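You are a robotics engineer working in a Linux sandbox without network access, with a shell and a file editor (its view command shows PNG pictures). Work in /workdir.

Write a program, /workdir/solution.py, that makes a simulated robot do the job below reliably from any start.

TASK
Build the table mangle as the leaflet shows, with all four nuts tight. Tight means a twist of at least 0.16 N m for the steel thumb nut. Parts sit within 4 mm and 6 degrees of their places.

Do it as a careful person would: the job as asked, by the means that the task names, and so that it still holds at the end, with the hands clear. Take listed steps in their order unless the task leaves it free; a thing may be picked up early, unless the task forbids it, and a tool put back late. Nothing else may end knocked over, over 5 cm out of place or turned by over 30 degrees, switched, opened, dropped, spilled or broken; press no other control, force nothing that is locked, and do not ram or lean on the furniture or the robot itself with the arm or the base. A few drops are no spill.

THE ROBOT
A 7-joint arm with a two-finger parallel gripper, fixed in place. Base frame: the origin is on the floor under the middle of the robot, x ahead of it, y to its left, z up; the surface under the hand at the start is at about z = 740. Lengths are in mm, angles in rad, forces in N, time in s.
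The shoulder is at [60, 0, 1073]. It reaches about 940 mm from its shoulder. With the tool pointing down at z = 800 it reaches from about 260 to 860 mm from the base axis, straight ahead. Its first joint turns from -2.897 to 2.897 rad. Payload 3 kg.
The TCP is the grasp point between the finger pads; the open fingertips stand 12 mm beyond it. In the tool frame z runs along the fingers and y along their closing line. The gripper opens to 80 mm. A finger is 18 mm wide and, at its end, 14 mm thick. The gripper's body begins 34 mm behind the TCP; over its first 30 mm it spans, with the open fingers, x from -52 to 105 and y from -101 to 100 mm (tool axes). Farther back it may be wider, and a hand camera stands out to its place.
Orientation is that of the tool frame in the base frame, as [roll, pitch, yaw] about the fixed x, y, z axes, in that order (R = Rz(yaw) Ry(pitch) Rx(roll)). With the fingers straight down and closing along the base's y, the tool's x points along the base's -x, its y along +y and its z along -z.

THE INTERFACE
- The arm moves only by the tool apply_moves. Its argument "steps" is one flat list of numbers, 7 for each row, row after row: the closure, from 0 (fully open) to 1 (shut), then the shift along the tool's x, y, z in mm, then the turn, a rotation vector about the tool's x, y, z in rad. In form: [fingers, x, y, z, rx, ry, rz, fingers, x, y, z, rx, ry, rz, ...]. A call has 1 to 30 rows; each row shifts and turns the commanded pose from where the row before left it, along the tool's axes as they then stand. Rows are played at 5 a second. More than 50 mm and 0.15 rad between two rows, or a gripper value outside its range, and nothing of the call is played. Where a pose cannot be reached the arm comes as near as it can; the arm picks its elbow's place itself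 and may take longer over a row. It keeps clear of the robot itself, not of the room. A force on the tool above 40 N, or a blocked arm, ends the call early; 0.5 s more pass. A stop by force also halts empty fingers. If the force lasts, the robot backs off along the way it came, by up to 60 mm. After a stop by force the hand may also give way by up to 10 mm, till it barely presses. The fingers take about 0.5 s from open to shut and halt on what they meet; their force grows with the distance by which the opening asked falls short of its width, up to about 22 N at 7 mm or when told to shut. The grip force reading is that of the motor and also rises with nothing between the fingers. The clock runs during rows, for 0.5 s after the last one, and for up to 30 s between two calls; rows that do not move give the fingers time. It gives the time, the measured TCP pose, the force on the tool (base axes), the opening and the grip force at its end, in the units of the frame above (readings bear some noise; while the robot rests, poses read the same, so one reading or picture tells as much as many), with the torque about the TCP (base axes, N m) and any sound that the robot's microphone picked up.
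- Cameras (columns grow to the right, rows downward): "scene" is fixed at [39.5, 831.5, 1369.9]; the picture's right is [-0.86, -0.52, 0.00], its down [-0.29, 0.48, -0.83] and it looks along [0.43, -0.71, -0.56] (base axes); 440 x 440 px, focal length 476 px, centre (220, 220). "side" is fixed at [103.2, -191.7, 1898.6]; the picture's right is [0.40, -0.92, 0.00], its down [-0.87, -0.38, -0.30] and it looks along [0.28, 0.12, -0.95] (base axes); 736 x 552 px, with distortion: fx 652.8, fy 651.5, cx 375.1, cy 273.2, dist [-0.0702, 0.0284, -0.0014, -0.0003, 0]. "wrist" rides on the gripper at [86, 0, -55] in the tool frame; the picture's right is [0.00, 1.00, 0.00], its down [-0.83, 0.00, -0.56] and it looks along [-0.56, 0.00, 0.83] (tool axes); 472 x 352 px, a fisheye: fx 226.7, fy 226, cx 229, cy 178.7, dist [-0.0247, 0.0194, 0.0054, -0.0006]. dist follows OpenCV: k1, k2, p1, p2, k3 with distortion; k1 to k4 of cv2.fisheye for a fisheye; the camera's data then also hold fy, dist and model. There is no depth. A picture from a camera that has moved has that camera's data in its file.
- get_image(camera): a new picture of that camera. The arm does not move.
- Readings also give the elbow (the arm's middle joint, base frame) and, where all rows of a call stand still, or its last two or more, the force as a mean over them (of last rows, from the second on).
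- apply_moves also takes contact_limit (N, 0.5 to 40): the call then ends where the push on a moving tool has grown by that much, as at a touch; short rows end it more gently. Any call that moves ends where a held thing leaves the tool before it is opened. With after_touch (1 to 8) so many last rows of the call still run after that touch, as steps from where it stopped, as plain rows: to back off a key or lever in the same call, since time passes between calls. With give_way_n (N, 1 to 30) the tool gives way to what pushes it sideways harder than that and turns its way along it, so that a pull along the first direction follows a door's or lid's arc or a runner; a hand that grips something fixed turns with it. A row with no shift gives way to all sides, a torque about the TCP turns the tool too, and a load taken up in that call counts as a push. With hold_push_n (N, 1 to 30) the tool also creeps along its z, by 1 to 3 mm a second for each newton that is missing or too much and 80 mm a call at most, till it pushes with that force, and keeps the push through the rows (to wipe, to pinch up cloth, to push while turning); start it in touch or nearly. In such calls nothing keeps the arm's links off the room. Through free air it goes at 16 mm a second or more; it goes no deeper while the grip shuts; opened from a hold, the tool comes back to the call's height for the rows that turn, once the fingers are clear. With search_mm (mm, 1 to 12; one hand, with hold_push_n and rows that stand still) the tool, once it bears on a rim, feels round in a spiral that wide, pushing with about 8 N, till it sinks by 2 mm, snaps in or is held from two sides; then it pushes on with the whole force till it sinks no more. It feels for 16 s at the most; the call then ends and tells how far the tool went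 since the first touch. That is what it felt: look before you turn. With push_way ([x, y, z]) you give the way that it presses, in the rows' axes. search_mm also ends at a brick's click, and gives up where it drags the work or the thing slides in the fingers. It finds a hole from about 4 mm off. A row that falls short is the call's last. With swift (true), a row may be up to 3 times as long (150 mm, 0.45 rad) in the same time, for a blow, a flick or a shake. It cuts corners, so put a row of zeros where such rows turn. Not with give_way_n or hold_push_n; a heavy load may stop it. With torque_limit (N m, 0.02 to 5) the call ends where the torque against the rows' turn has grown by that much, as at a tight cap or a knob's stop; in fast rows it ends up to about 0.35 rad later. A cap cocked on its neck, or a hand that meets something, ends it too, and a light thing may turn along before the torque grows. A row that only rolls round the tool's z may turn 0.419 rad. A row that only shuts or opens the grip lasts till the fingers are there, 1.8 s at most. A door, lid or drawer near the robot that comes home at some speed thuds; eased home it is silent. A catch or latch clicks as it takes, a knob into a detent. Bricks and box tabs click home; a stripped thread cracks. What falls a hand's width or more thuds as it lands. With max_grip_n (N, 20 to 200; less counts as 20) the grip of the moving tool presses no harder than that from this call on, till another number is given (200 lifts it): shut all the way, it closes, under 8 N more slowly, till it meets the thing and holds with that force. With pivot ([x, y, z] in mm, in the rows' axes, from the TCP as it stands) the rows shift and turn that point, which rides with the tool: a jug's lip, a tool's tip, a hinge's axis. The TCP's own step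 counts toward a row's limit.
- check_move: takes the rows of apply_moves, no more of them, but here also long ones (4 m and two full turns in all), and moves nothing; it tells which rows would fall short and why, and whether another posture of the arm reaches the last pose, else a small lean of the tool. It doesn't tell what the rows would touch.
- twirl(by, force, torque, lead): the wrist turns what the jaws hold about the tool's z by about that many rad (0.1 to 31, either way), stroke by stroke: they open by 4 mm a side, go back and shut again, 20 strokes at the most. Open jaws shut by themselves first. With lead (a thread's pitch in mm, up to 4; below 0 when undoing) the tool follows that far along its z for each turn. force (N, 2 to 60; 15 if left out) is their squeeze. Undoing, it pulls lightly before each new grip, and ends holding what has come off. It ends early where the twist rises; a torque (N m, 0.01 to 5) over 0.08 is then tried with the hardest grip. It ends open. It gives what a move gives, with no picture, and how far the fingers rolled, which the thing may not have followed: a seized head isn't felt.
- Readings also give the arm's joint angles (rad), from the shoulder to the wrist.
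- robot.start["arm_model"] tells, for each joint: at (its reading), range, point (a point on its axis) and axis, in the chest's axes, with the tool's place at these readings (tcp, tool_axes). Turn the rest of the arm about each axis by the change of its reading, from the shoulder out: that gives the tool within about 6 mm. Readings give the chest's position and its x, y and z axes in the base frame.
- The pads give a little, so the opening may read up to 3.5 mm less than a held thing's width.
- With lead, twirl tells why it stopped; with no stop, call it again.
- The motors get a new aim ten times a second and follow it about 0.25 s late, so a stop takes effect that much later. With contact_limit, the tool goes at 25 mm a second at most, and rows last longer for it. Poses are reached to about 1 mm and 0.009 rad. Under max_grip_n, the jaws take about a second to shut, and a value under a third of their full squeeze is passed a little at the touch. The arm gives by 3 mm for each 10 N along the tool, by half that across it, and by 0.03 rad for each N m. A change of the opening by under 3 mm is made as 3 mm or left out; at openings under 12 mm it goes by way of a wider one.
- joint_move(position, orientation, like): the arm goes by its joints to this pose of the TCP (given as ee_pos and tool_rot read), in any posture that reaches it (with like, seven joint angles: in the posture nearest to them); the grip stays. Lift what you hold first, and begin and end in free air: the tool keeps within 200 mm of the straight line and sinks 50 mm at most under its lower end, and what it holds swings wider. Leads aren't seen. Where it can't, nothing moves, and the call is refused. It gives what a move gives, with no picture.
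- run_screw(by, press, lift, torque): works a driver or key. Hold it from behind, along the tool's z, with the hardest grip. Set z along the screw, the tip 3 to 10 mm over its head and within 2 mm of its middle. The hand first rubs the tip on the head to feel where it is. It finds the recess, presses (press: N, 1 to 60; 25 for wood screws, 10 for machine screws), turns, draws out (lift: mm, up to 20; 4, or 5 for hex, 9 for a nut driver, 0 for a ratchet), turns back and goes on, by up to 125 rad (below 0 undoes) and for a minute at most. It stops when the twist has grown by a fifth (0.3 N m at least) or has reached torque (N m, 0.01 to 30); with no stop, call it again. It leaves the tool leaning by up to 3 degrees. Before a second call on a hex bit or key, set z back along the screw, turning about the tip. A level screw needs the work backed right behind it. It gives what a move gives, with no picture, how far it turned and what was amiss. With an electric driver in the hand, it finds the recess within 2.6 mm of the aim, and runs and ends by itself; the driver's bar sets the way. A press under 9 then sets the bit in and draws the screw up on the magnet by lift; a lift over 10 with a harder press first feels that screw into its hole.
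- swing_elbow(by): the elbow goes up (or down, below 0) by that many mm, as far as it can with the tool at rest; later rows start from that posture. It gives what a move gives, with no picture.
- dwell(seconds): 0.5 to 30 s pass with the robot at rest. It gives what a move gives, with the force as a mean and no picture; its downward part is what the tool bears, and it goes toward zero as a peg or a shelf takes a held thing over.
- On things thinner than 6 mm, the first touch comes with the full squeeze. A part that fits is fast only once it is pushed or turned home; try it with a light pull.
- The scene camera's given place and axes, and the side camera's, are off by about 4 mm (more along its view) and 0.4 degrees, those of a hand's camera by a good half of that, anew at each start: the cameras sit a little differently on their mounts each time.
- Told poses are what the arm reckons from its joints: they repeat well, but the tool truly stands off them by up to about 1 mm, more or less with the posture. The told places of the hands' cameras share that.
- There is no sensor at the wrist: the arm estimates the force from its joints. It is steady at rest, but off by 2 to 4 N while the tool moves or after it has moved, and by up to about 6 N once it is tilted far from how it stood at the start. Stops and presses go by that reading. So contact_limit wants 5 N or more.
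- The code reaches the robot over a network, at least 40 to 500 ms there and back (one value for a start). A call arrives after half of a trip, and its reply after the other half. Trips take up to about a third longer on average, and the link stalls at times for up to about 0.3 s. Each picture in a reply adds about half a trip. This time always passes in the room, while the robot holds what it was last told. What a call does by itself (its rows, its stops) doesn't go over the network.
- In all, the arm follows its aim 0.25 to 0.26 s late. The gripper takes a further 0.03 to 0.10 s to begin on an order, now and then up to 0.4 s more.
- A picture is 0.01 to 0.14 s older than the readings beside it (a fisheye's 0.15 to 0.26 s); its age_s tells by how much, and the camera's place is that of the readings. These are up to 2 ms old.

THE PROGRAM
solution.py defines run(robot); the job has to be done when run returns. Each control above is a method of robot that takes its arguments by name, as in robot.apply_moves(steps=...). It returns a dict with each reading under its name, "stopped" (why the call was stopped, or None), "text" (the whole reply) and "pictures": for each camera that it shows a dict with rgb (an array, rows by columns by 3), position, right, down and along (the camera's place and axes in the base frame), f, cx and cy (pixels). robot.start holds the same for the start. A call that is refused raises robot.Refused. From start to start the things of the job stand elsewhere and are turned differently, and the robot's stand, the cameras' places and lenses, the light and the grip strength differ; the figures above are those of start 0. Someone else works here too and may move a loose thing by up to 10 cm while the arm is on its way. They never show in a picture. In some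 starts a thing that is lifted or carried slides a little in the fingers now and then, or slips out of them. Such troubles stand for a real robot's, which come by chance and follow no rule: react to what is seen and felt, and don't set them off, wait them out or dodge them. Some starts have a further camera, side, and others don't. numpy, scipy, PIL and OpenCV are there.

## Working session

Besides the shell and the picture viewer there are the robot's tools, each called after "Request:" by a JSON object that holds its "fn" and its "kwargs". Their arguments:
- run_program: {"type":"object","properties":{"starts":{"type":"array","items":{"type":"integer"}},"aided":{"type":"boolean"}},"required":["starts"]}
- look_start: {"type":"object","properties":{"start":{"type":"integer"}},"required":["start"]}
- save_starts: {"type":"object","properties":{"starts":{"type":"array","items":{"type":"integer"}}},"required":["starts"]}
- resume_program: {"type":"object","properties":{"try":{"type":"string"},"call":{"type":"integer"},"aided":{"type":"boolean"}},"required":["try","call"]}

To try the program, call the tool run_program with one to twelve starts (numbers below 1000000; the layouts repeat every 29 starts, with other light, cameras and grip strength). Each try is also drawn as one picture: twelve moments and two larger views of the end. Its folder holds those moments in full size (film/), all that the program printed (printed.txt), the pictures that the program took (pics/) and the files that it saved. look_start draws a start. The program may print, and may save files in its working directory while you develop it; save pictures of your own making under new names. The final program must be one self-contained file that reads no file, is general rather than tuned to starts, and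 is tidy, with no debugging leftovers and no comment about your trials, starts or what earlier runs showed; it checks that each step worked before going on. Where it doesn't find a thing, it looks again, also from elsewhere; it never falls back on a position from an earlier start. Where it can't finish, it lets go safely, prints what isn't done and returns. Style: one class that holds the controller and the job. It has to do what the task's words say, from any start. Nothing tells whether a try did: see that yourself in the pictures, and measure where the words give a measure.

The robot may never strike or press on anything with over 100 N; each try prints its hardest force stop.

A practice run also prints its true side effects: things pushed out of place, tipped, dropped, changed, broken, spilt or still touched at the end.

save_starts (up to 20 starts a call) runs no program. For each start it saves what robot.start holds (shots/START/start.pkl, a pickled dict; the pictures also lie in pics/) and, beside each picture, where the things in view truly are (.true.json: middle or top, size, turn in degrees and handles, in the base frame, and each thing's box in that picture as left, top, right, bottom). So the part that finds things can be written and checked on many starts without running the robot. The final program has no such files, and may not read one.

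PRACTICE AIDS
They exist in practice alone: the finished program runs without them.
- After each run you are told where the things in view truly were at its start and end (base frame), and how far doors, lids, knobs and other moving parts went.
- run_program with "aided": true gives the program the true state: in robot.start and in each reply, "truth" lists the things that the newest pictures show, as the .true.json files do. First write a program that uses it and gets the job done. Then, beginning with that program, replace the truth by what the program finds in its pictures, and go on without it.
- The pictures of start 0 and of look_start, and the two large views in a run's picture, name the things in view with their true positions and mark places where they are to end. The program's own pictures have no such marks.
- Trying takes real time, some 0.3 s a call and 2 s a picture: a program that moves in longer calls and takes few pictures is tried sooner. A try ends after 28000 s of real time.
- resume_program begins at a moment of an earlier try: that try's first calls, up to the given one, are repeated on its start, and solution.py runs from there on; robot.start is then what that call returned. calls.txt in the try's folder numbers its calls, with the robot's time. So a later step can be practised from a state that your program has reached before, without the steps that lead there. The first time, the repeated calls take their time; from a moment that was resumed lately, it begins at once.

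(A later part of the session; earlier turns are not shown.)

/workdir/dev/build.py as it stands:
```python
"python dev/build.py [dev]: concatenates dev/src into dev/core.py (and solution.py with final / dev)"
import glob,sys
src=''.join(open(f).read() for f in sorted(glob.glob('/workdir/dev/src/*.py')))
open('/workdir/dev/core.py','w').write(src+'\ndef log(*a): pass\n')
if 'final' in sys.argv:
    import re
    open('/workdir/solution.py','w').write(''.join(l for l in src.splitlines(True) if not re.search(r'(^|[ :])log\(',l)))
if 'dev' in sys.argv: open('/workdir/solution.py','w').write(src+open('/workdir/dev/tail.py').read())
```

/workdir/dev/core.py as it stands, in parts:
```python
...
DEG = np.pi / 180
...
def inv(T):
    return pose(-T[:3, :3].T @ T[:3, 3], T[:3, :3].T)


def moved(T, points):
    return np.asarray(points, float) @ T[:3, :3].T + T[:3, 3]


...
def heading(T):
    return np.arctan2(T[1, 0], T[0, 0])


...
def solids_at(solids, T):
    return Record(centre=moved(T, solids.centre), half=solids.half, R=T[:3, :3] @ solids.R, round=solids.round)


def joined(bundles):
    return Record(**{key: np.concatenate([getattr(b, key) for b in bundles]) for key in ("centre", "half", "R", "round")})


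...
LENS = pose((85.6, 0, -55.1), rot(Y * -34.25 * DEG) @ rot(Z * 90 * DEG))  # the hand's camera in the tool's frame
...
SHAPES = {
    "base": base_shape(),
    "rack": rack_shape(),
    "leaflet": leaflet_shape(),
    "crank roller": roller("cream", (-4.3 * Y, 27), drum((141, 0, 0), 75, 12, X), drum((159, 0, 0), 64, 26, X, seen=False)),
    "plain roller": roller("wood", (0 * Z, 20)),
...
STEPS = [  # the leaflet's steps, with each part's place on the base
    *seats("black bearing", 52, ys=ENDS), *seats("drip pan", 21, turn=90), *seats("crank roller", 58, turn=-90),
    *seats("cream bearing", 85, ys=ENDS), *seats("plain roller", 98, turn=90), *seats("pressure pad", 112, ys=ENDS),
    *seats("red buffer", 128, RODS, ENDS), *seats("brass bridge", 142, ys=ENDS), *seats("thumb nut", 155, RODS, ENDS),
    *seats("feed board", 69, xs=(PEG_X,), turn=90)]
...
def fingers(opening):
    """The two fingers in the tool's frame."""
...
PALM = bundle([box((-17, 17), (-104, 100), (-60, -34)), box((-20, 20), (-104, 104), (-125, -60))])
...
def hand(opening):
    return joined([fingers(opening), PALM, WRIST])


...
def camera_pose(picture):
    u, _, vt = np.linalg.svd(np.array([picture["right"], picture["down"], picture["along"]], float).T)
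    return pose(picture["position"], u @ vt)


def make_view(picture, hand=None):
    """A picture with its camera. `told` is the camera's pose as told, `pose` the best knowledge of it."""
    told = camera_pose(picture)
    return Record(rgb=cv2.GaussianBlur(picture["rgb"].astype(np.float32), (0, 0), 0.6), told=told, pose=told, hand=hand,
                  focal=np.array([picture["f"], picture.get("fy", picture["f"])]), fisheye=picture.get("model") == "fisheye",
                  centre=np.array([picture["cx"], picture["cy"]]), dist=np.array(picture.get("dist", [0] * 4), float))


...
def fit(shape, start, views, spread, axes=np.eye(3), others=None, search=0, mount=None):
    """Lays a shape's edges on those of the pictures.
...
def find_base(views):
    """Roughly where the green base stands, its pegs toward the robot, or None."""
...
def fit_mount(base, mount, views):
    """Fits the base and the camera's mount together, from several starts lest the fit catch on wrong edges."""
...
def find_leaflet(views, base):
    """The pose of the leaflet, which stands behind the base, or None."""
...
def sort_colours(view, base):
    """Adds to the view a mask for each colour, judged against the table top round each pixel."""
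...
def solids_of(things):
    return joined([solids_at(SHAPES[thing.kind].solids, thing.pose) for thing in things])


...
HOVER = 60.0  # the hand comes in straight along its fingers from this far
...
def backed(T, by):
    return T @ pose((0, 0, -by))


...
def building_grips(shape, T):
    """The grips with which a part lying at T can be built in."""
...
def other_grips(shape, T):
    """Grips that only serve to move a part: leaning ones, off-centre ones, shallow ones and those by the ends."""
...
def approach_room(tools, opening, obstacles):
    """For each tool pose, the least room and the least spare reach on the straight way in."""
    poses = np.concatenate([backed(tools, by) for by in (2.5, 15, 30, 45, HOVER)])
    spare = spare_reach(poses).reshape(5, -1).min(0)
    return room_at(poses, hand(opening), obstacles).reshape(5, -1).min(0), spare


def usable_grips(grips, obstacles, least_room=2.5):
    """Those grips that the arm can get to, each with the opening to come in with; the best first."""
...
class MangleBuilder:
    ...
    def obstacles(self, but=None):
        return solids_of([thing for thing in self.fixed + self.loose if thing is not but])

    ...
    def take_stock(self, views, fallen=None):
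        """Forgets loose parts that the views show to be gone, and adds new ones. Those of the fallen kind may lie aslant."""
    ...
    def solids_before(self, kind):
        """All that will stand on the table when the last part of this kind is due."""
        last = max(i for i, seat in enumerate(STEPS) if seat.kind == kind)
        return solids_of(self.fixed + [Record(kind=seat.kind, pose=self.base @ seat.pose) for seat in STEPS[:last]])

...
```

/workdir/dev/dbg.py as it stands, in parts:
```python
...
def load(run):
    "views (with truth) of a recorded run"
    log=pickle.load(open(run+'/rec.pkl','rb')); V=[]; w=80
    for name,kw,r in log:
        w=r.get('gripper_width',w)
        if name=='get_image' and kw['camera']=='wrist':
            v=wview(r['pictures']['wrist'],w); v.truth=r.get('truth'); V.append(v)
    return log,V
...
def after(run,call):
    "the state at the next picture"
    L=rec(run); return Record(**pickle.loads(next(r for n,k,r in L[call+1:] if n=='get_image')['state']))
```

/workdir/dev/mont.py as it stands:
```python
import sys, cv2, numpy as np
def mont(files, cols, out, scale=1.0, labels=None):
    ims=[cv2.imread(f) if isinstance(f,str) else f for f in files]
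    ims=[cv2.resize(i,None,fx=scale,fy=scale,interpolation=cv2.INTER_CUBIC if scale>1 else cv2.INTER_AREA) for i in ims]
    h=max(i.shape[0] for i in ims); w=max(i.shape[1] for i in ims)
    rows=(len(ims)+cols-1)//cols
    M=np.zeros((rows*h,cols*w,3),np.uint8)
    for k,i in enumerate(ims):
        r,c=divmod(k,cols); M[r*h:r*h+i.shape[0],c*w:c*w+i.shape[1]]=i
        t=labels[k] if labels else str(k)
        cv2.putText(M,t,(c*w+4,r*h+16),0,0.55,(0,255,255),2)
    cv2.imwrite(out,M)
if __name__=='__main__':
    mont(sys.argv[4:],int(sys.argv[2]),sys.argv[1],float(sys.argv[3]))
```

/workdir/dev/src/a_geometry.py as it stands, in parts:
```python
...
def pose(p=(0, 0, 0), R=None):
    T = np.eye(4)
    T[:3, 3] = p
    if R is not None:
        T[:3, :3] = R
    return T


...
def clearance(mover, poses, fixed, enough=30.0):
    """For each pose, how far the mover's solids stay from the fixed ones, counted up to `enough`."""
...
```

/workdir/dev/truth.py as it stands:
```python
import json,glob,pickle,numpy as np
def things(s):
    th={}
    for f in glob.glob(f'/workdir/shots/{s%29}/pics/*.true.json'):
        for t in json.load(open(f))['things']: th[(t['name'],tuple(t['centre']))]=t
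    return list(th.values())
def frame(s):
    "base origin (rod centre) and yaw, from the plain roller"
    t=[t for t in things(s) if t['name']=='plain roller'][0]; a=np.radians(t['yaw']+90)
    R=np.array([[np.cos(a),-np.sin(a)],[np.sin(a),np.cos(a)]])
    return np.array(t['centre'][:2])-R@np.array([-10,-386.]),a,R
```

```bash
cd /workdir; cat dev/src/c_vision.py; cat dev/src/e_arm.py
```

```text
# ---------------------------------------------------------------- pictures

def camera_pose(picture):
    u, _, vt = np.linalg.svd(np.array([picture["right"], picture["down"], picture["along"]], float).T)
    return pose(picture["position"], u @ vt)


def make_view(picture, hand=None):
    """A picture with its camera. `told` is the camera's pose as told, `pose` the best knowledge of it."""
    told = camera_pose(picture)
    return Record(rgb=cv2.GaussianBlur(picture["rgb"].astype(np.float32), (0, 0), 0.6), told=told, pose=told, hand=hand,
                  focal=np.array([picture["f"], picture.get("fy", picture["f"])]), fisheye=picture.get("model") == "fisheye",
                  centre=np.array([picture["cx"], picture["cy"]]), dist=np.array(picture.get("dist", [0] * 4), float))


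def project(view, points, camera=None):
    """Pixels of points; those outside the lens's field land far outside the picture."""
    q = moved(inv(view.pose if camera is None else camera), points)
    off = np.hypot(q[..., 0], q[..., 1]) + 1e-9
    angle = np.arctan2(off, q[..., 2])
    if view.fisheye:
        radius = angle * np.polyval([*view.dist[::-1], 1], np.minimum(angle, 1.3) ** 2)
    else:
        radius = np.tan(np.minimum(angle, 1.4))
    return q[..., :2] * (radius / off)[..., None] * view.focal + view.centre


def rays(view, pixels):
    m = (np.asarray(pixels, float) - view.centre) / view.focal
    radius = np.linalg.norm(m, axis=-1, keepdims=True) + 1e-9
    angle = radius if view.fisheye else np.arctan(radius)
    for _ in range(4 if view.fisheye else 0):
        angle = radius / np.polyval([*view.dist[::-1], 1], angle ** 2)
    return np.concatenate([m / radius * np.sin(angle), np.cos(angle)], -1) @ view.pose[:3, :3].T


def on_level(view, pixels, z):
    """Where the rays of pixels meet a level plane."""
    way, eye = rays(view, pixels), view.pose[:3, 3]
    return eye + way * ((z - eye[2]) / np.minimum(way[..., 2], -1e-3))[..., None]


def in_frame(view, pixels, border=3):
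    ok = ((pixels > border) & (pixels < np.array(view.rgb.shape[1::-1]) - 1 - border)).all(-1)
    return ok & (np.linalg.norm((pixels - view.centre) / view.focal, axis=-1) < 1.0)


def sample(image, pixels):
    grid = np.asarray(pixels, np.float32)
    values = cv2.remap(image, grid.reshape(len(grid), -1, 2), None, cv2.INTER_LINEAR, borderMode=cv2.BORDER_REPLICATE)
    return values.reshape(grid.shape[:-1] + image.shape[2:])


def visible_edges(shape, T, view, others):
    """The edge points of a shape at T that the view shows, in the shape's frame, with their normals in the picture."""
    rows, eye = shape.edges, moved(inv(T), view.pose[:3, 3])
    core, tangent, a, b, radius = rows[:, :3], rows[:, 3:6], rows[:, 6:9], rows[:, 9:12], rows[:, 14]
    distance = np.linalg.norm(eye - core, axis=1)
    to_eye = (eye - core) / distance[:, None]
    facing = np.c_[(a * to_eye).sum(1), (b * to_eye).sum(1)]
    flank = ~a.any(1)
    outline = flank | ((facing > 0).sum(1) == 1)
    out = unit(np.cross(tangent, to_eye))
    out *= np.where(flank | ((out * (a + b)).sum(1) > 0), 1, -1)[:, None]
    across = eye - core - ((eye - core) * tangent).sum(1, keepdims=True) * tangent
    graze = np.minimum(radius / (np.linalg.norm(across, axis=1) + 1e-9), 0.9)[:, None]
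    points = core + radius[:, None] * (out * np.sqrt(1 - graze ** 2) + unit(across) * graze)
    face_width = np.where(facing > 0, facing * rows[:, 12:14] * (view.focal[0] / distance)[:, None], 99).min(1)
    weight = np.where(outline | (a == b).all(1), 1.0, 0.5) * np.where(face_width < 2.5, 0.3, 1)
    world = moved(T, points)
    pixels = project(view, world)
    step = project(view, moved(T, points + 0.5 * tangent)) - pixels
    keep = np.flatnonzero((outline | (facing > 0).all(1) & (radius == 0)) & in_frame(view, pixels))
    keep = keep[~hidden(shape.solids, eye, points[keep] + 1.5 * to_eye[keep], -0.3)]
    cover = [s for s in (others, view.hand) if s is not None]
    if cover:
        keep = keep[~hidden(joined(cover), view.pose[:3, 3], moved(T, points[keep] + 3 * to_eye[keep]), 0.7)]
    weight *= np.minimum(np.linalg.norm(step, axis=1) * 2 / (view.focal[0] / distance), 1)
    return Record(view=view, points=points[keep], pixels=pixels[keep], weight=weight[keep], outline=outline[keep],
                  normal=unit(step[keep, ::-1] * (1, -1)))


def edge_profiles(seen, reach):
    """The contrast across each edge point, at half pixel steps from -reach to reach, between 0 and 1."""
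    offsets = np.arange(-reach - 0.5, reach + 1, 0.5)
    line = seen.pixels[:, None] + offsets[:, None] * seen.normal[:, None]
    sideways = seen.normal[:, None, ::-1] * (1, -1)
    colour = sum(sample(seen.view.rgb, line + k * sideways) for k in (-1, 0, 1)) / 3
    contrast = np.linalg.norm(colour[:, 2:] - colour[:, :-2], axis=2) / (cv2.blur(colour.mean(2), (15, 1))[:, 1:-1] + 30)
    return offsets[1:-1], contrast / (contrast + 0.08)


def nearest_edges(seen, reach):
    """For each edge point, the offset of the best edge near it and that edge's strength."""
    offsets, strength = edge_profiles(seen, np.ceil(reach))
    left, mid, right = strength[:, :-2], strength[:, 1:-1], strength[:, 2:]
    merit = np.where((mid >= left) & (mid > right), mid * np.exp(-0.5 * (offsets[1:-1] / reach) ** 2), 0)
    row, best = np.arange(len(mid)), merit.argmax(1)
    left, mid, right = left[row, best], mid[row, best], right[row, best]
    offset = offsets[1:-1][best] + 0.25 * (right - left) / np.maximum(2 * mid - left - right, 1e-6)
    found = merit[row, best] > 0
    return np.where(found, offset, 0), np.where(found, np.clip((mid - 0.25) / 0.35, 0, 1), 0)


def fit(shape, start, views, spread, axes=np.eye(3), others=None, search=0, mount=None):
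    """Lays a shape's edges on those of the pictures.

    `spread` is how far the pose may be off: shifts along and turns about `axes`. With `search`, poses that lie up to
    that many pixels away are tried first. With `mount`, the cameras' common correction is fitted as well.
    Returns the pose, the share of its edges that were found, their number, and the correction."""
    spread = np.r_[spread, np.zeros(6) if mount is None else (2.5, 2.5, 2.5, 0.005, 0.005, 0.005)]
    free = np.flatnonzero(spread)

    def state(values):
        step = np.zeros(12)
        step[free] = values * spread[free]
        T = pose(start[:3, 3] + axes @ step[:3], rot(axes @ step[3:6]) @ start[:3, :3])
        return T, None if mount is None else nudged(mount, step[6:])

    def offsets(values, sights):
        T, correction = state(values)
        cameras = [None if mount is None else s.view.told @ correction for s in sights]
        return np.concatenate([((project(s.view, moved(T, s.points), c) - s.pixels) * s.normal).sum(1)
                               for s, c in zip(sights, cameras)])

    def look(values):
        T, correction = state(values)
        for view in views if mount is not None else ():
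            view.pose = view.told @ correction
        sights = [s for s in (visible_edges(shape, T, view, others) for view in views) if len(s.points)]
        if sum(len(s.points) for s in sights) < 10:
            return None, None, None
        slope = np.array([offsets(values + 0.01 * e, sights) for e in np.eye(len(free))]).T / 0.01
        return sights, slope, np.concatenate([s.weight for s in sights])

    values, draws = np.zeros(len(free)), np.random.default_rng(0)
    lost = Record(pose=start, score=0.0, count=0, mount=mount)
    for width in (1.0, 0.35) if search else ():
        sights, slope, weight = look(values)
        if sights is None:
            return lost
        strength = np.concatenate([edge_profiles(s, search)[1] for s in sights])
        strength = cv2.GaussianBlur(np.pad(strength ** 2, ((0, 0), (2, 2))), (5, 1), 1.0)
        trials = np.r_[[0 * values], draws.normal(0, width, (400 * len(free), len(free)))]
        columns = (np.clip(2 * (some @ slope.T + search) + 2.5, 0, strength.shape[1] - 1).astype(int) for some in batches(trials, 200))
        merit = np.concatenate([strength[np.arange(len(weight)), column] @ weight / weight.sum() for column in columns])
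        values = values + trials[np.argmax(merit - 0.004 * ((values + trials) ** 2).sum(1))]
    for reach in (3.0, 2.0, 1.5, 1.5):
        sights, slope, weight = look(values)
        if sights is None:
            return lost
        offset, strength = np.concatenate([nearest_edges(s, reach) for s in sights], axis=1)
        step = np.zeros(len(free))
        for tolerance in (reach, reach / 2, reach / 3):
            trust = weight * strength / (1 + ((offset - slope @ step) / tolerance) ** 2) ** 2
            step = np.linalg.solve(slope.T * trust @ slope + np.eye(len(free)), slope.T @ (trust * offset) - values)
        values = values + step
    agree = strength * np.exp(-0.5 * ((offset - slope @ step) / 0.8) ** 2)
    T, correction = state(values)
    for view in views if mount is not None else ():
        view.pose = view.told @ correction
    return Record(pose=T, score=agree @ weight / weight.sum(), count=weight.sum(), mount=correction)


# ---------------------------------------------------------------- the arm's reach

SHOULDER = np.array([60.0, 0.0, 1073.0])
UPPER_ARM, FOREARM, FOREARM_KINK = 326.6, 392.8, 12.1 * DEG
WRIST_BACK, WRIST_SIDE = 207.0, 88.0
MAST_BEARING = 108 * DEG  # farther round to the left, the arm comes near the robot's mast
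STRETCH, ROLL, LEAST_PITCH = (218.0, 718.0), (-3.60, 2.03), -0.45
FOREARM_SOLIDS = bundle([box((-380, 50), (-55, 55), (-55, 55)), box((-200, 40), (55, 125), (-42, 42))])


def posture(poses):
    """For tool poses: the stretch from shoulder to wrist, about where the last two joints stand, and the forearm's poses.

    The more the tool is in line with the forearm, the less sure is the side on which the wrist will stand, so the
    forearm is given as expected and swung either way."""
    poses = np.asarray(poses).reshape(-1, 4, 4)
    along, back = poses[:, :3, 2], poses[:, :3, 3] - WRIST_BACK * poses[:, :3, 2] - SHOULDER
    outward = unit(back * (1, 1, 0))

    def square(v, axis=along):
        return v - (v * axis).sum(1, keepdims=True) * axis

    side = unit(square(outward))
    for _ in range(3):
        wrist = back - WRIST_SIDE * side
        stretch = np.linalg.norm(wrist, axis=1)
        bend = np.arccos(np.clip((FOREARM ** 2 + stretch ** 2 - UPPER_ARM ** 2) / (2 * FOREARM * stretch), -1, 1))
        slope = (np.arcsin(wrist[:, 2] / stretch) - bend - FOREARM_KINK)[:, None]
        forearm = unit(wrist * (1, 1, 0)) * np.cos(slope) + Z * np.sin(slope)
        side = unit(square(forearm) * np.sign((forearm * side).sum(1, keepdims=True)) + 0.2 * square(outward))
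    roll = np.arctan2((side * poses[:, :3, 1]).sum(1), -(side * poses[:, :3, 0]).sum(1))
    doubt = 0.22 / np.maximum(np.linalg.norm(square(forearm), axis=1, keepdims=True), 0.16)
    frames = np.tile(np.eye(4), (3, len(poses), 1, 1))
    for frame, swing in zip(frames, (0, doubt, -doubt)):
        swung = side * np.cos(swing) + np.cross(along, side) * np.sin(swing)
        left = unit(square(np.cross(swung, along), forearm))
        frame[:, :3] = np.stack([forearm, left, np.cross(forearm, left), back - WRIST_SIDE * swung + SHOULDER], -1)
    return Record(stretch=stretch, pitch=np.arctan2((forearm * side).sum(1), (forearm * along).sum(1)),
                  roll=wrap(roll - np.mean(ROLL)) + np.mean(ROLL), forearm=frames.reshape(-1, 4, 4))


def spare_reach(poses):
    """How far, roughly in mm, each pose lies inside the arm's reach; below 0 it is out of reach."""
    arm = posture(poses)
    return np.min([arm.stretch - STRETCH[0], STRETCH[1] - arm.stretch,
                   200 * (arm.roll - ROLL[0]), 200 * (ROLL[1] - arm.roll), 100 * (arm.pitch - LEAST_PITCH)], axis=0)


def twist(poses):
    """How far each pose takes the last joint from where it is at ease."""
    return np.abs(posture(poses).roll + 0.4)


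def headroom(solids, poses):
    """For each pose, the height of the solids' lowest point over the table."""
    up = poses[:, 2, :3]
    depth = np.abs(np.einsum("pj,sjk->psk", up, solids.R) * solids.half)
    depth = np.where(solids.round, np.hypot(depth[..., 0], depth[..., 1]), depth[..., 0] + depth[..., 1]) + depth[..., 2]
    return np.min(up @ solids.centre.T - depth, 1) + poses[:, 2, 3] - TABLE


def room_at(poses, mover, obstacles):
    """For each tool pose, the least room that the mover and the forearm have."""
    forearm = posture(poses).forearm
    arm = np.minimum(clearance(FOREARM_SOLIDS, forearm, obstacles), headroom(FOREARM_SOLIDS, forearm))
    return np.minimum(clearance(mover, poses, obstacles), arm.reshape(3, -1).min(0))


def to_polar(T):
    """Bearing and radius from the shoulder, height, the tool's spin from the bearing, and its lean."""
    x, y, _ = T[:3, 3] - SHOULDER
    bearing = np.arctan2(y, x)
    lean = unit(np.cross(-Z, T[:3, 2])) * np.arccos(np.clip(-T[2, 2], -1, 1))
    middle = np.pi - posture(T).roll[0]
    spin = wrap(heading(rot(-lean) @ T[:3, :3]) - bearing - middle) + middle
    return np.r_[bearing, np.hypot(x, y), T[2, 3], spin, (rot(-Z * bearing) @ lean)[:2]]


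def from_polar(values):
    values = np.atleast_2d(values)
    bearing, radius, z, spin = values.T[:4]
    poses = np.tile(np.eye(4), (len(values), 1, 1))
    poses[:, :3, :3] = rot(np.outer(bearing, Z)) @ rot(np.c_[values[:, 4:], 0 * z]) @ pointing_down(spin[:, None])
    poses[:, :3, 3] = np.c_[SHOULDER[0] + radius * np.cos(bearing), radius * np.sin(bearing), z]
    return poses


def line(start, goal, stride, turn=0.12):
    """Evenly spaced poses from just after the start to the goal."""
    distance, angle = gap_between(start, goal)
    count = int(max(1, np.ceil(distance / stride), np.ceil(angle / turn)))
    return [between(start, goal, share) for share in np.arange(1, count + 1) / count]


def cheapest_path(cost, lengths, start, goal):
    """The cheapest way between two cells of a grid of costs whose cells have these lengths, or None."""
    index = np.arange(cost.size).reshape(cost.shape)
    froms, tos, weights = [], [], []
    for step in itertools.product((0, 1), (-1, 0, 1), (-1, 0, 1)):
        here = tuple(slice(max(0, -d), n - max(0, d)) for d, n in zip(step, cost.shape))
        there = tuple(slice(max(0, d), n - max(0, -d)) for d, n in zip(step, cost.shape))
        weight = (cost[here] + cost[there]) * (np.linalg.norm(np.multiply(step, lengths)) + 1e-6)
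        open_ = np.isfinite(weight)
        froms.append(index[here][open_])
        tos.append(index[there][open_])
        weights.append(weight[open_])
    graph = csr_matrix((np.concatenate(weights), (np.concatenate(froms), np.concatenate(tos))), (cost.size,) * 2)
    before = csgraph.dijkstra(graph, indices=index[start], return_predecessors=True)[1]
    path = [index[goal]]
    while path[-1] != index[start]:
        if before[path[-1]] < 0:
            return None
        path.append(before[path[-1]])
    return path[::-1]


def plan_route(start, goal, mover, obstacles, laden):
    """Poses that take the tool round the obstacles. A laden hand stays low, so that a slip would do little harm."""
    a, b = to_polar(start), to_polar(goal)
    b[0] = a[0] + wrap(b[0] - a[0])
    change = b - a
    across = np.hypot(change[0] * max(a[1], b[1]), change[1])
    count = int(max(across / 25, abs(change[2]) / 25, abs(change[3]) / 0.13, np.linalg.norm(change[4:]) / 0.1)) + 1
    rises, swerves = np.arange(-16, 22) * 15.0, np.arange(-4, 5) * 25.0
    ends = (0, 16, 4), (count, 16, 4)
    share = np.linspace(0, 1, count + 1)[:, None]
    for turning in (share, np.minimum(2 * share, 1), np.maximum(2 * share - 1, 0)):
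        grid = np.zeros((count + 1, len(rises), len(swerves), 6))
        grid += np.c_[a[:3] + share * change[:3], a[3:] + turning * change[3:]][:, None, None]
        grid[..., 2] += rises[:, None]
        grid[..., 1] += swerves
        cells = grid.reshape(-1, 6)
        poses = from_polar(cells)
        spare = spare_reach(poses)
        room = np.full(len(poses), -1.0)
        lowest = headroom(mover, poses)
        usable = (spare >= min(0, *spare_reach([start, goal])) - 0.1) & (lowest > -3) & (cells[:, 2] < max(1080, a[2], b[2]) + 1)
        room[usable] = room_at(poses[usable], mover, obstacles)
        cost = (1 + 0.4 * (30 - room) + 0.5 * np.maximum(0, (30 if laden else 60) - lowest) + 0.2 * np.maximum(0, 15 - spare)
                + np.maximum(lowest, 0) / (40 if laden else 600)).reshape(grid.shape[:3])
        room, usable = room.reshape(cost.shape), usable.reshape(cost.shape)
        allowed = usable & (room >= 12)
        for i, level, middle in ends:
            allowed[i, level:, middle] |= usable[i, level:, middle] & (room[i, level:, middle] >= room[i, level, middle] - 0.5)
        path = cheapest_path(np.where(allowed, cost, np.inf), (max(across / count, 10), 15, 25), *ends)
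        if path is not None:
            points = cells[path]
            points[1:-1] = (points[:-2] + 2 * points[1:-1] + points[2:]) / 4
            return list(from_polar(points[1:]))
    return None


def paced(start, poses, stride, turn=0.14):
    """The way through the poses, cut into rows of about the given stride and turn."""
    fine = [start]
    for T in poses:
        fine += line(fine[-1], T, stride / 4, turn / 4)
    rows = [start]
    for T, following in zip(fine[1:], fine[2:]):
        distance, angle = gap_between(rows[-1], following)
        if distance > stride or angle > turn:
            rows.append(T)
    return rows[1:] + [fine[-1]]


def vantages(point, distance, obstacles, spin=np.pi):
    """Tool poses from which the hand's camera has the point in mid view; steep looks with a spin near this one first."""
    x, y, _ = point - SHOULDER
    leans = np.array([(0, 0), (0, 15), (0, -15), (0, 30), (0, -30), (15, 0), (-15, 0)]) * DEG
    values = np.array([(np.arctan2(y, x), 0, 0, turn, *lean) for turn in np.arange(90, 361, 30) * DEG for lean in leans])
    poses = from_polar(values)
    sight = poses[:, :3, :3] @ unit((-0.42, 0, 1))
    poses[:, :3, 3] = point - distance * sight - poses[:, :3, :3] @ LENS[:3, 3]
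    cost = np.arccos(-sight[:, 2]) + 0.4 * np.linalg.norm(values[:, 4:], axis=1) + 0.3 * np.abs(values[:, 3] - spin)
    good = (spare_reach(poses) > 15) & (room_at(poses, hand(80), obstacles) > 20) & (headroom(hand(80), poses) > 60)
    return [poses[i] for i in np.argsort(cost) if good[i]]
```

```bash
cd /workdir; cat > dev/rep.py <<'E'
from dbg import *
from PIL import Image
def pic(run,c):
    p=json.load(open('/workdir/runs/%s/pics/%03d_wrist.json'%(run,c))); p['rgb']=np.array(Image.open('/workdir/runs/%s/pics/%03d_wrist.png'%(run,c)).convert('RGB')); return p
def calls(run): return sorted(int(os.path.basename(f).split('_')[0]) for f in glob.glob('/workdir/runs/%s/pics/*_wrist.json'%run))
def view(run,c,mount=np.eye(4),base=None,w=80):
    p=pic(run,c); tool=camera_pose(p)@inv(LENS); v=make_view(p,solids_at(joined([fingers(round(w)),PALM]),tool)); v.tool,v.pose=tool,v.told@mount
    return v if base is None else sort_colours(v,base)
def calib(run):
    C=calls(run)[1:]; first=view(run,C[0]); base=find_base([first]); base=fit(SHAPES['base'],base,[first],(8,8,0,0,0,.03),search=10).pose
    idx=[c for c in C[1:10] if abs(view(run,c).tool[2,3]-945)<6]
    V=[view(run,c) for c in idx]; r=fit_mount(base,np.eye(4),V); base,mount=r.pose,r.mount
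    V=[view(run,c,mount,base) for c in [C[0]]+idx]; lf=find_leaflet(V,base)
    j=MangleBuilder.__new__(MangleBuilder); j.base,j.mount=base,mount; j.fixed=[Record(kind='base',pose=base),Record(kind='leaflet',pose=lf.pose)]; j.loose=[]; j.held=None; j.left=list(STEPS); j.lost=[]; j.failed=[]
    return j,[c for c in C if c>idx[-1]]
E
cat > dev/t81.py <<'E'
from rep import *
run=sys.argv[1]
j,C=calib(run); print(j.base[:3,3],C[:20])
core.log=lambda *a: print(*a)
V=[view(run,c,j.mount,j.base) for c in C[:8]]
j.take_stock(V)
pickle.dump(vars(j),open('/tmp/%s.pkl'%run,'wb'))
for c in C[8:30]: print(c,view(run,c).tool[:3,3])
E
python dev/t81.py 046_start487 & python dev/t81.py 046_start495 > /tmp/o495; wait; cat /tmp/o495
```

```text
[694.9  -49.6  740.43] [40, 43, 47, 51, 54, 58, 62, 65, 74, 96, 118, 127, 139, 145, 163, 172, 184, 189, 198, 204]
found crank roller 1.24 False [ 684.82 -325.68  784.97] [-0.  0.  1.]
found plain roller 1.24 False [ 685.05 -435.74  784.61] [-0.  0.  1.]
found feed board 1.36 False [ 529.58 -148.69  747.34] [0. 0. 1.]
found drip pan 1.17 False [535.11  68.22 749.01] [0. 0. 1.]
found pressure pad 1.39 False [837.42 227.23 747.44] [0. 0. 1.]
found pressure pad 1.37 False [746.04 346.86 747.74] [0. 0. 1.]
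found brass bridge 1.37 False [633.   425.76 745.71] [0. 0. 1.]
found brass bridge 1.35 False [586.66 226.27 745.38] [0. 0. 1.]
found red buffer 1.28 False [608.64 165.52 748.81] [0. 0. 1.]
found red buffer 1.30 False [631.03 300.13 749.  ] [0. 0. 1.]
found red buffer 1.23 False [466.87 375.7  748.82] [0. 0. 1.]
found red buffer 1.22 False [601.86  -1.35 748.95] [0. 0. 1.]
found cream bearing 1.18 False [710.1  174.58 760.91] [0. 0. 1.]
found cream bearing 1.26 False [529.19 320.13 760.46] [0. 0. 1.]
found black bearing 1.23 False [772.51  99.49 752.84] [ 0. -0.  1.]
found black bearing 1.24 False [835.45 -30.81 752.69] [ 0. -0.  1.]
found thumb nut 1.22 False [ 664.96 -242.09  747.96] [0. 0. 1.]
found thumb nut 1.26 False [ 674.93 -547.29  748.11] [0. 0. 1.]
found thumb nut 1.20 False [ 857.69 -129.44  748.02] [0. 0. 1.]
found thumb nut 1.22 False [ 508.64 -549.77  747.98] [0. 0. 1.]
74 [601.85  -1.6  814.27]
96 [ 665.62 -241.83  814.56]
118 [835.19 -30.75 817.87]
127 [694.72  60.47 942.08]
139 [639.65  -5.55 974.91]
145 [769.26 122.98 830.74]
163 [824.51 131.24 818.7 ]
172 [ 694.98 -159.79  939.97]
184 [640.04 -93.38 977.45]
189 [535.85  68.57 819.25]
198 [694.73 -49.16 942.05]
204 [695.06 -50.21 806.08]
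209 [696.05 -49.74 773.87]
211 [695.51 -50.78 803.78]
219 [696.38 -45.64 770.62]
226 [641.25 -48.59 975.23]
231 [ 672.66 -325.73  843.44]
242 [694.43 -37.87 940.62]
247 [694.84 -38.3  827.02]
258 [639.07 -50.61 974.48]
263 [528.11 319.13 825.17]
274 [693.91  60.21 950.27]
[594.55  50.01 739.93] [39, 43, 47, 50, 54, 57, 61, 64, 69, 90, 105, 109, 113, 119, 125, 134, 148, 153, 162, 173]
found crank roller 1.23 False [ 584.62 -226.46  784.11] [0. 0. 1.]
found plain roller 1.19 False [ 584.48 -336.31  783.64] [-0.  0.  1.]
found feed board 1.37 False [406.06 -33.94 746.72] [0. 0. 1.]
found drip pan 1.07 False [435.65 186.57 749.06] [0. 0. 1.]
found pressure pad 1.34 False [591.59 306.96 747.29] [0. 0. 1.]
found pressure pad 1.34 False [781.36 416.76 747.03] [0. 0. 1.]
found brass bridge 1.34 False [467.8  503.62 745.28] [0. 0. 1.]
found brass bridge 1.33 False [461.29 581.62 745.08] [0. 0. 1.]
found red buffer 1.26 False [516.85 255.86 748.81] [0. 0. 1.]
found red buffer 1.28 False [569.53 468.44 748.7 ] [0. 0. 1.]
found red buffer 1.23 False [398.45 560.5  748.85] [0. 0. 1.]
found red buffer 1.18 False [381.63 306.63 748.78] [0. 0. 1.]
found cream bearing 1.18 False [751.53  72.54 760.57] [0. 0. 1.]
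found cream bearing 1.18 False [503.28 385.6  760.25] [0. 0. 1.]
found black bearing 1.24 False [715.88 324.44 751.67] [ 0. -0.  1.]
found black bearing 1.26 False [397.02 428.69 752.25] [0. 0. 1.]
found thumb nut 1.24 False [ 712.2  -101.36  747.97] [0. 0. 1.]
found thumb nut 1.24 False [ 543.01 -142.66  747.57] [0. 0. 1.]
found thumb nut 1.17 False [ 402.74 -298.35  747.95] [0. 0. 1.]
found thumb nut 1.02 False [ 473.59 -344.98  747.87] [0. 0. 1.]
69 [773.82 403.13 815.11]
90 [ 540.8  -141.33  814.52]
105 [ 596.05 -159.76  922.07]
109 [ 574.32 -118.95  921.66]
113 [ 555.49 -182.07  922.98]
119 [ 532.9  -140.73  922.15]
125 [397.01 428.19 819.37]
134 [595.61 159.37 940.01]
148 [539.99  93.81 974.92]
153 [717.57 324.4  818.88]
162 [593.7  -60.03 942.7 ]
173 [537.67   5.61 975.29]
179 [435.1  186.68 818.96]
187 [594.18  51.99 940.93]
192 [594.84  52.21 803.56]
197 [595.14  52.04 770.64]
204 [540.28  49.19 973.73]
209 [ 572.83 -225.96  840.85]
220 [595.94  61.87 939.92]
224 [594.89  60.22 830.79]
235 [539.46  50.75 974.68]
240 [504.07 385.68 825.62]
```

```bash
cd /workdir; cat > dev/t82.py <<'E'
from rep import *
run='046_start487'
j=MangleBuilder.__new__(MangleBuilder); vars(j).update(pickle.load(open('/tmp/%s.pkl'%run,'rb')))
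points = np.concatenate([moved(thing.pose, SHAPES[thing.kind].hull) for thing in j.fixed[:1] + j.loose]); j.outline=ConvexHull(points[:, :2]).equations
print('leaflet',(inv(j.base)@j.fixed[1].pose)[:3,3], heading(inv(j.base)@j.fixed[1].pose)/DEG)
nut=[t for t in j.loose if t.kind=='thumb nut'][2]; sh=SHAPES['thumb nut']
def show(j):
    later=j.solids_before(nut.kind)
    print('later',len(usable_grips(building_grips(sh,nut.pose),later,5)),len(usable_grips(other_grips(sh,nut.pose),later,5)))
    for name,ob in (('all',j.obstacles(nut)),('fixed',solids_of(j.fixed)),('base',solids_of(j.fixed[:1]))):
        G=usable_grips(other_grips(sh,nut.pose),ob); print(name,len(usable_grips(building_grips(sh,nut.pose),ob)),len(G),[('%.1f'%g.cost,'%.0f'%np.degrees(np.arccos(-g.tool[2,2])),np.round(approach_room(g.tool[None],g.opening,ob),1).ravel().tolist()) for g in G[:6]])
show(j)
st=after('047_start487',54); k=MangleBuilder.__new__(MangleBuilder); vars(k).update(vars(st)); nut=[t for t in k.loose if t.kind=='thumb nut'][2]
print('leaflet',(inv(k.base)@k.fixed[1].pose)[:3,3], heading(inv(k.base)@k.fixed[1].pose)/DEG); show(k)
E
python dev/t82.py; sed -n 108,165p runs/046_start487/calls.txt | tr '\n' ';'
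```

```text
leaflet [253.68 112.65  -0.43] -11.021624876652323
later 0 0
all 0 0 []
fixed 0 0 []
base 0 4 [('9.5', '15', [2.9, 5.4]), ('9.6', '15', [2.9, 5.4]), ('10.5', '15', [2.9, 5.4]), ('10.6', '15', [2.9, 5.4])]
leaflet [253.48 112.76  -0.2 ] -11.080663548106982
later 0 0
all 0 2 [('7.7', '15', [2.6, 18.8]), ('8.7', '15', [2.6, 18.8])]
fixed 0 2 [('7.7', '15', [2.6, 18.8]), ('8.7', '15', [2.6, 18.8])]
base 0 8 [('7.7', '15', [2.6, 18.8]), ('7.7', '15', [2.6, 18.8]), ('8.7', '15', [2.6, 18.8]), ('8.7', '15', [2.6, 18.8]), ('9.2', '15', [2.7, 8.4]), ('9.3', '15', [2.7, 8.4])]
108 226.3 s apply_moves;109 233.1 s apply_moves;110 235.9 s apply_moves;111 237.6 s apply_moves;112 242.0 s apply_moves;113 243.6 s apply_moves;114 244.1 s check_move;115 245.9 s apply_moves;116 246.2 s get_image;117 251.2 s apply_moves;118 251.9 s check_move;119 256.1 s apply_moves;120 256.4 s check_move;121 256.8 s get_image;122 259.2 s apply_moves;123 260.4 s apply_moves;124 263.3 s apply_moves;125 265.1 s apply_moves;126 266.7 s apply_moves;127 268.5 s apply_moves;128 269.2 s check_move;129 271.0 s apply_moves;130 271.3 s check_move;131 272.7 s apply_moves;132 275.3 s apply_moves;133 276.9 s apply_moves;134 279.2 s apply_moves;135 279.6 s check_move;136 281.0 s apply_moves;137 281.4 s check_move;138 281.7 s get_image;139 284.2 s apply_moves;140 287.0 s apply_moves;141 288.9 s apply_moves;142 290.5 s apply_moves;143 292.3 s apply_moves;144 293.1 s check_move;145 298.6 s apply_moves;146 298.9 s get_image;147 300.7 s apply_moves;148 303.6 s apply_moves;149 310.4 s apply_moves;150 313.2 s apply_moves;151 315.2 s apply_moves;152 319.6 s apply_moves;153 321.5 s apply_moves;154 321.9 s check_move;155 323.8 s apply_moves;156 324.1 s get_image;157 328.4 s apply_moves;158 329.1 s check_move;159 332.9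 s apply_moves;160 333.2 s check_move;161 333.5 s get_image;162 336.1 s apply_moves;163 338.9 s apply_moves;164 340.7 s apply_moves;165 342.3 s apply_moves;
```

```bash
cd /workdir; cat > dev/t83.py <<'E'
from rep import *
run='046_start487'
j=MangleBuilder.__new__(MangleBuilder); vars(j).update(pickle.load(open('/tmp/%s.pkl'%run,'rb')))
nut=[t for t in j.loose if t.kind=='thumb nut'][2]; sh=SHAPES['thumb nut']
core.LEANS=tuple(range(-60,61,3))
G=other_grips(sh,nut.pose); T=np.array([g.tool for g in G]); print(len(G))
rb,sp=approach_room(T,33,solids_of(j.fixed[:1])); rl,_=approach_room(T,33,solids_of(j.fixed[1:2])); ra,_=approach_room(T,33,j.obstacles(nut))
poses = np.concatenate([backed(T, by) for by in (2.5, 15, 30, 45, HOVER)])
hb=clearance(hand(33),poses,solids_of(j.fixed[:1])).reshape(5,-1).min(0)
o=np.argsort(-np.minimum(ra,sp))[:25]
for i in o: print('lean %.0f head %.0f'%(np.degrees(np.arccos(-T[i,2,2])),heading(T[i])/DEG),'base %.1f (hand %.1f) leaflet %.1f all %.1f spare %.1f cost %.1f'%(rb[i],hb[i],rl[i],ra[i],sp[i],G[i].cost), T[i,:3,3]-nut.pose[:3,3])
E
python dev/t83.py; sed -n 1,208p dev/src/a_geometry.py | grep -n "def \|^[A-Z_]* =" 
```

```text
1872
lean 6 head 132 base 4.7 (hand 26.0) leaflet 9.6 all 4.7 spare 5.0 cost 2.0 [0.   0.   6.87]
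lean 6 head -48 base 4.7 (hand 30.0) leaflet 7.5 all 4.7 spare 5.0 cost 2.0 [0.   0.   6.87]
lean 9 head 125 base 3.6 (hand 22.4) leaflet 3.6 all 3.6 spare 9.6 cost 2.4 [0.   0.   7.26]
lean 6 head 140 base 2.4 (hand 28.9) leaflet 18.4 all 2.4 spare 6.5 cost 2.0 [0.   0.   6.87]
lean 6 head -40 base 2.4 (hand 30.0) leaflet 16.7 all 2.4 spare 6.5 cost 2.0 [0.   0.   6.87]
lean 15 head 125 base 2.3 (hand 20.1) leaflet 6.9 all 2.3 spare 21.0 cost 3.1 [0.   0.   7.91]
lean 15 head -55 base 2.3 (hand 20.1) leaflet 4.5 all 2.3 spare 21.0 cost 3.1 [0.   0.   7.91]
lean 6 head 125 base 7.2 (hand 25.9) leaflet 1.8 all 1.8 spare 3.3 cost 2.0 [0.   0.   6.87]
lean 12 head -55 base 1.5 (hand 20.1) leaflet 2.8 all 1.5 spare 15.5 cost 2.7 [0.  0.  7.6]
lean 12 head 125 base 1.5 (hand 20.1) leaflet 5.3 all 1.5 spare 15.5 cost 2.7 [0.  0.  7.6]
lean 9 head -55 base 3.6 (hand 22.4) leaflet 1.1 all 1.1 spare 9.6 cost 2.4 [0.   0.   7.26]
lean 6 head 147 base 0.2 (hand 30.0) leaflet 28.2 all 0.2 spare 7.6 cost 2.0 [0.   0.   6.87]
lean 6 head -33 base 0.2 (hand 30.0) leaflet 14.8 all 0.2 spare 7.6 cost 2.0 [0.   0.   6.87]
lean 15 head 117 base 2.4 (hand 19.0) leaflet -0.2 all -0.2 spare 16.3 cost 3.1 [0.   0.   7.91]
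lean 3 head 170 base 5.0 (hand 25.3) leaflet 30.0 all 5.0 spare -0.4 cost 1.6 [0.   0.   6.45]
lean 6 head -130 base 0.1 (hand 30.0) leaflet 18.0 all 0.1 spare -0.4 cost 2.0 [0.   0.   6.87]
lean 3 head 177 base 4.6 (hand 17.3) leaflet 28.8 all 4.6 spare -0.4 cost 1.6 [0.   0.   6.45]
lean 3 head 162 base 5.6 (hand 30.0) leaflet 28.8 all 5.6 spare -0.5 cost 1.6 [0.   0.   6.45]
lean 9 head 132 base -0.5 (hand 26.0) leaflet 11.5 all -0.5 spare 12.1 cost 2.4 [0.   0.   7.26]
lean 9 head -48 base -0.5 (hand 26.3) leaflet 9.4 all -0.5 spare 12.1 cost 2.4 [0.   0.   7.26]
lean 6 head -55 base 7.2 (hand 27.0) leaflet -0.6 all -0.6 spare 3.3 cost 2.0 [0.   0.   6.87]
lean 12 head -48 base -0.7 (hand 20.7) leaflet 11.3 all -0.7 spare 18.8 cost 2.7 [0.  0.  7.6]
lean 12 head 132 base -0.7 (hand 20.7) leaflet 13.4 all -0.7 spare 18.8 cost 2.7 [0.  0.  7.6]
lean 3 head -175 base 4.4 (hand 15.8) leaflet 28.0 all 4.4 spare -0.7 cost 1.6 [0.   0.   6.45]
lean 3 head 155 base 6.3 (hand 30.0) leaflet 28.1 all 6.3 spare -0.8 cost 1.6 [0.   0.   6.45]
13:TABLE = 740.0
14:DEG = np.pi / 180
20:def unit(v):
25:def batches(items, size):
29:def wrap(angle):
33:def rot(vector):
37:def rotvec(R):
41:def pose(p=(0, 0, 0), R=None):
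49:def inv(T):
53:def moved(T, points):
57:def shifted(T, by):
61:def nudged(T, step):
66:def heading(T):
70:def pointing_down(direction):
75:def between(A, B, share):
79:def gap_between(A, B):
86:def box(x, y, z, fillet=0.0, seen=True, turn=None):
93:def drum(centre, diameter, length, axis=Z, seen=True):
99:def bundle(solids):
104:def solids_at(solids, T):
108:def joined(bundles):
112:def inside(solids, points):
118:def hidden(solids, eye, points, grow):
132:def ring(count):
137:CORNERS = np.array(list(itertools.product((-1.0, 1.0), repeat=3)))
138:RIMS = np.array([out + end * Z for out in ring(16) for end in (-1, 1)])
141:def edge_samples(solid, spacing):
145:    def along(length):
164:def make_shape(solids, holes=(), spacing=3.0, **facts):
179:def separation(a, b):
195:def clearance(mover, poses, fixed, enough=30.0):
```

```bash
cd /workdir; cat > dev/t84.py <<'E'
from rep import *
run='046_start495'
ims=[cv2.resize(pic(run,c)['rgb'][...,::-1],None,fx=1.4,fy=1.4) for c in (90,105,109,113,119,611)]
cv2.imwrite('/tmp/m.png',np.vstack([np.hstack(ims[:3]),np.hstack(ims[3:])]))
E
python dev/t84.py; sed -n 84,122p runs/046_start495/calls.txt | tr '\n' ';'
```

```text
84 160.3 s apply_moves;85 162.0 s apply_moves;86 162.6 s check_move;87 164.9 s apply_moves;88 165.1 s get_image;89 166.0 s check_move;90 169.5 s apply_moves;91 169.7 s get_image;92 186.7 s check_move;93 192.6 s apply_moves;94 192.7 s get_image;95 216.3 s check_move;96 223.0 s apply_moves;97 223.2 s check_move;98 225.5 s apply_moves;99 225.7 s get_image;100 254.6 s apply_moves;101 255.4 s check_move;102 259.9 s apply_moves;103 260.1 s check_move;104 260.3 s get_image;105 262.4 s apply_moves;106 265.1 s apply_moves;107 266.8 s apply_moves;108 268.2 s apply_moves;109 270.0 s apply_moves;110 270.6 s check_move;111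 274.9 s apply_moves;112 275.1 s get_image;113 276.9 s apply_moves;114 278.0 s apply_moves;115 280.7 s apply_moves;116 283.1 s apply_moves;117 292.8 s apply_moves;118 294.1 s apply_moves;119 295.6 s apply_moves;120 299.8 s apply_moves;121 301.5 s apply_moves;122 301.9 s check_move;Traceback (most recent call last):
  File "/workdir/dev/t84.py", line 3, in <module>
    ims=[cv2.resize(pic(run,c)['rgb'][...,::-1],None,fx=1.4,fy=1.4) for c in (90,105,109,113,119,611)]
                    ~~~^^^^^^^
  File "/workdir/dev/rep.py", line 4, in pic
    p=json.load(open('/workdir/runs/%s/pics/%03d_wrist.json'%(run,c))); p['rgb']=np.array(Image.open('/workdir/runs/%s/pics/%03d_wrist.png'%(run,c)).convert('RGB')); return p
                ~~~~^^^^^^^^^^^^^^^^^^^^^^^^^^^^^^^^^^^^^^^^^^^^^^^^^
FileNotFoundError: [Errno 2] No such file or directory: '/workdir/runs/046_start495/pics/611_wrist.json'
```

View /tmp/m.png

```text
The path /tmp/m.png does not exist. Please provide a valid path.
```

```bash
cd /workdir; ls runs/046_start495/pics/*.png | xargs -n1 basename | tr '\n' ' ' | sed 's/_wrist.png//g'; sed -i 's/(90,105,109,113,119,611)/(90,105,109,113,119,125)/' dev/t84.py; python dev/t84.py
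```

```text
000_scene.png 000_side.png 000 003 007 010 014 017 021 024 028 031 035 039 043 047 050 054 057 061 064 069 090 1001 1004 1007 1010 1013 1017 1023 1026 1029 1032 1035 1038 1041 1045 1048 1051 1054 1057 105 1060 1063 1066 1069 1072 1075 1078 1081 1084 1088 1091 1094 1097 109 1100 1103 1106 1109 1112 1115 1119 1122 1125 1128 1131 1134 1137 113 1140 1143 1146 1149 1152 1155 1158 1161 1165 1168 1171 1174 1177 1180 1183 1186 1189 1193 1196 1199 119 1202 1205 1208 1211 1214 1217 1220 1226 1229 1232 1235 1239 1242 1245 1248 1251 1254 1257 125 1260 1263 1266 1270 1273 1276 1279 1282 1285 1288 1291 1294 1297 1300 1303 1306 1309 1312 1315 1319 1322 1325 1328 1331 1334 1337 1340 1344 1347 134 1350 1353 1356 1359 1362 1365 1368 1371 1374 1377 1380 1383 1386 1389 1392 1395 1398 1401 1404 1408 1411 1414 148 153 162 173 179 187 192 197 204 209 220 224 235 240 251 264 269 278 288 294 302 306 316 321 331 343 348 361 364 370 387 395 405 410 420 432 437 445 457 462 470 482 487 496 506 512 522 533 538 551 562 567 576 590 595 604 619 624 643 652 665 668 671 674 677 680 683 686 689 692 695 698 701 704 707 710 713 717 720 723 726 729 732 735 738 742 745 748 751 754 757 760 763 767 770 773 776 779 782 785 788 791 797 800 803 806 809 812 815 819 823 826 829 832 835 838 841 844 847 850 853 856 859 862 865 868 871 874 877 880 883 887 890 894 897 900 903 906 909 912 915 918 921 924 927 930 933 936 939 942 946 949 952 955 958 961 964 968 971 974 977 980 983 986 989 992 995 998 
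```

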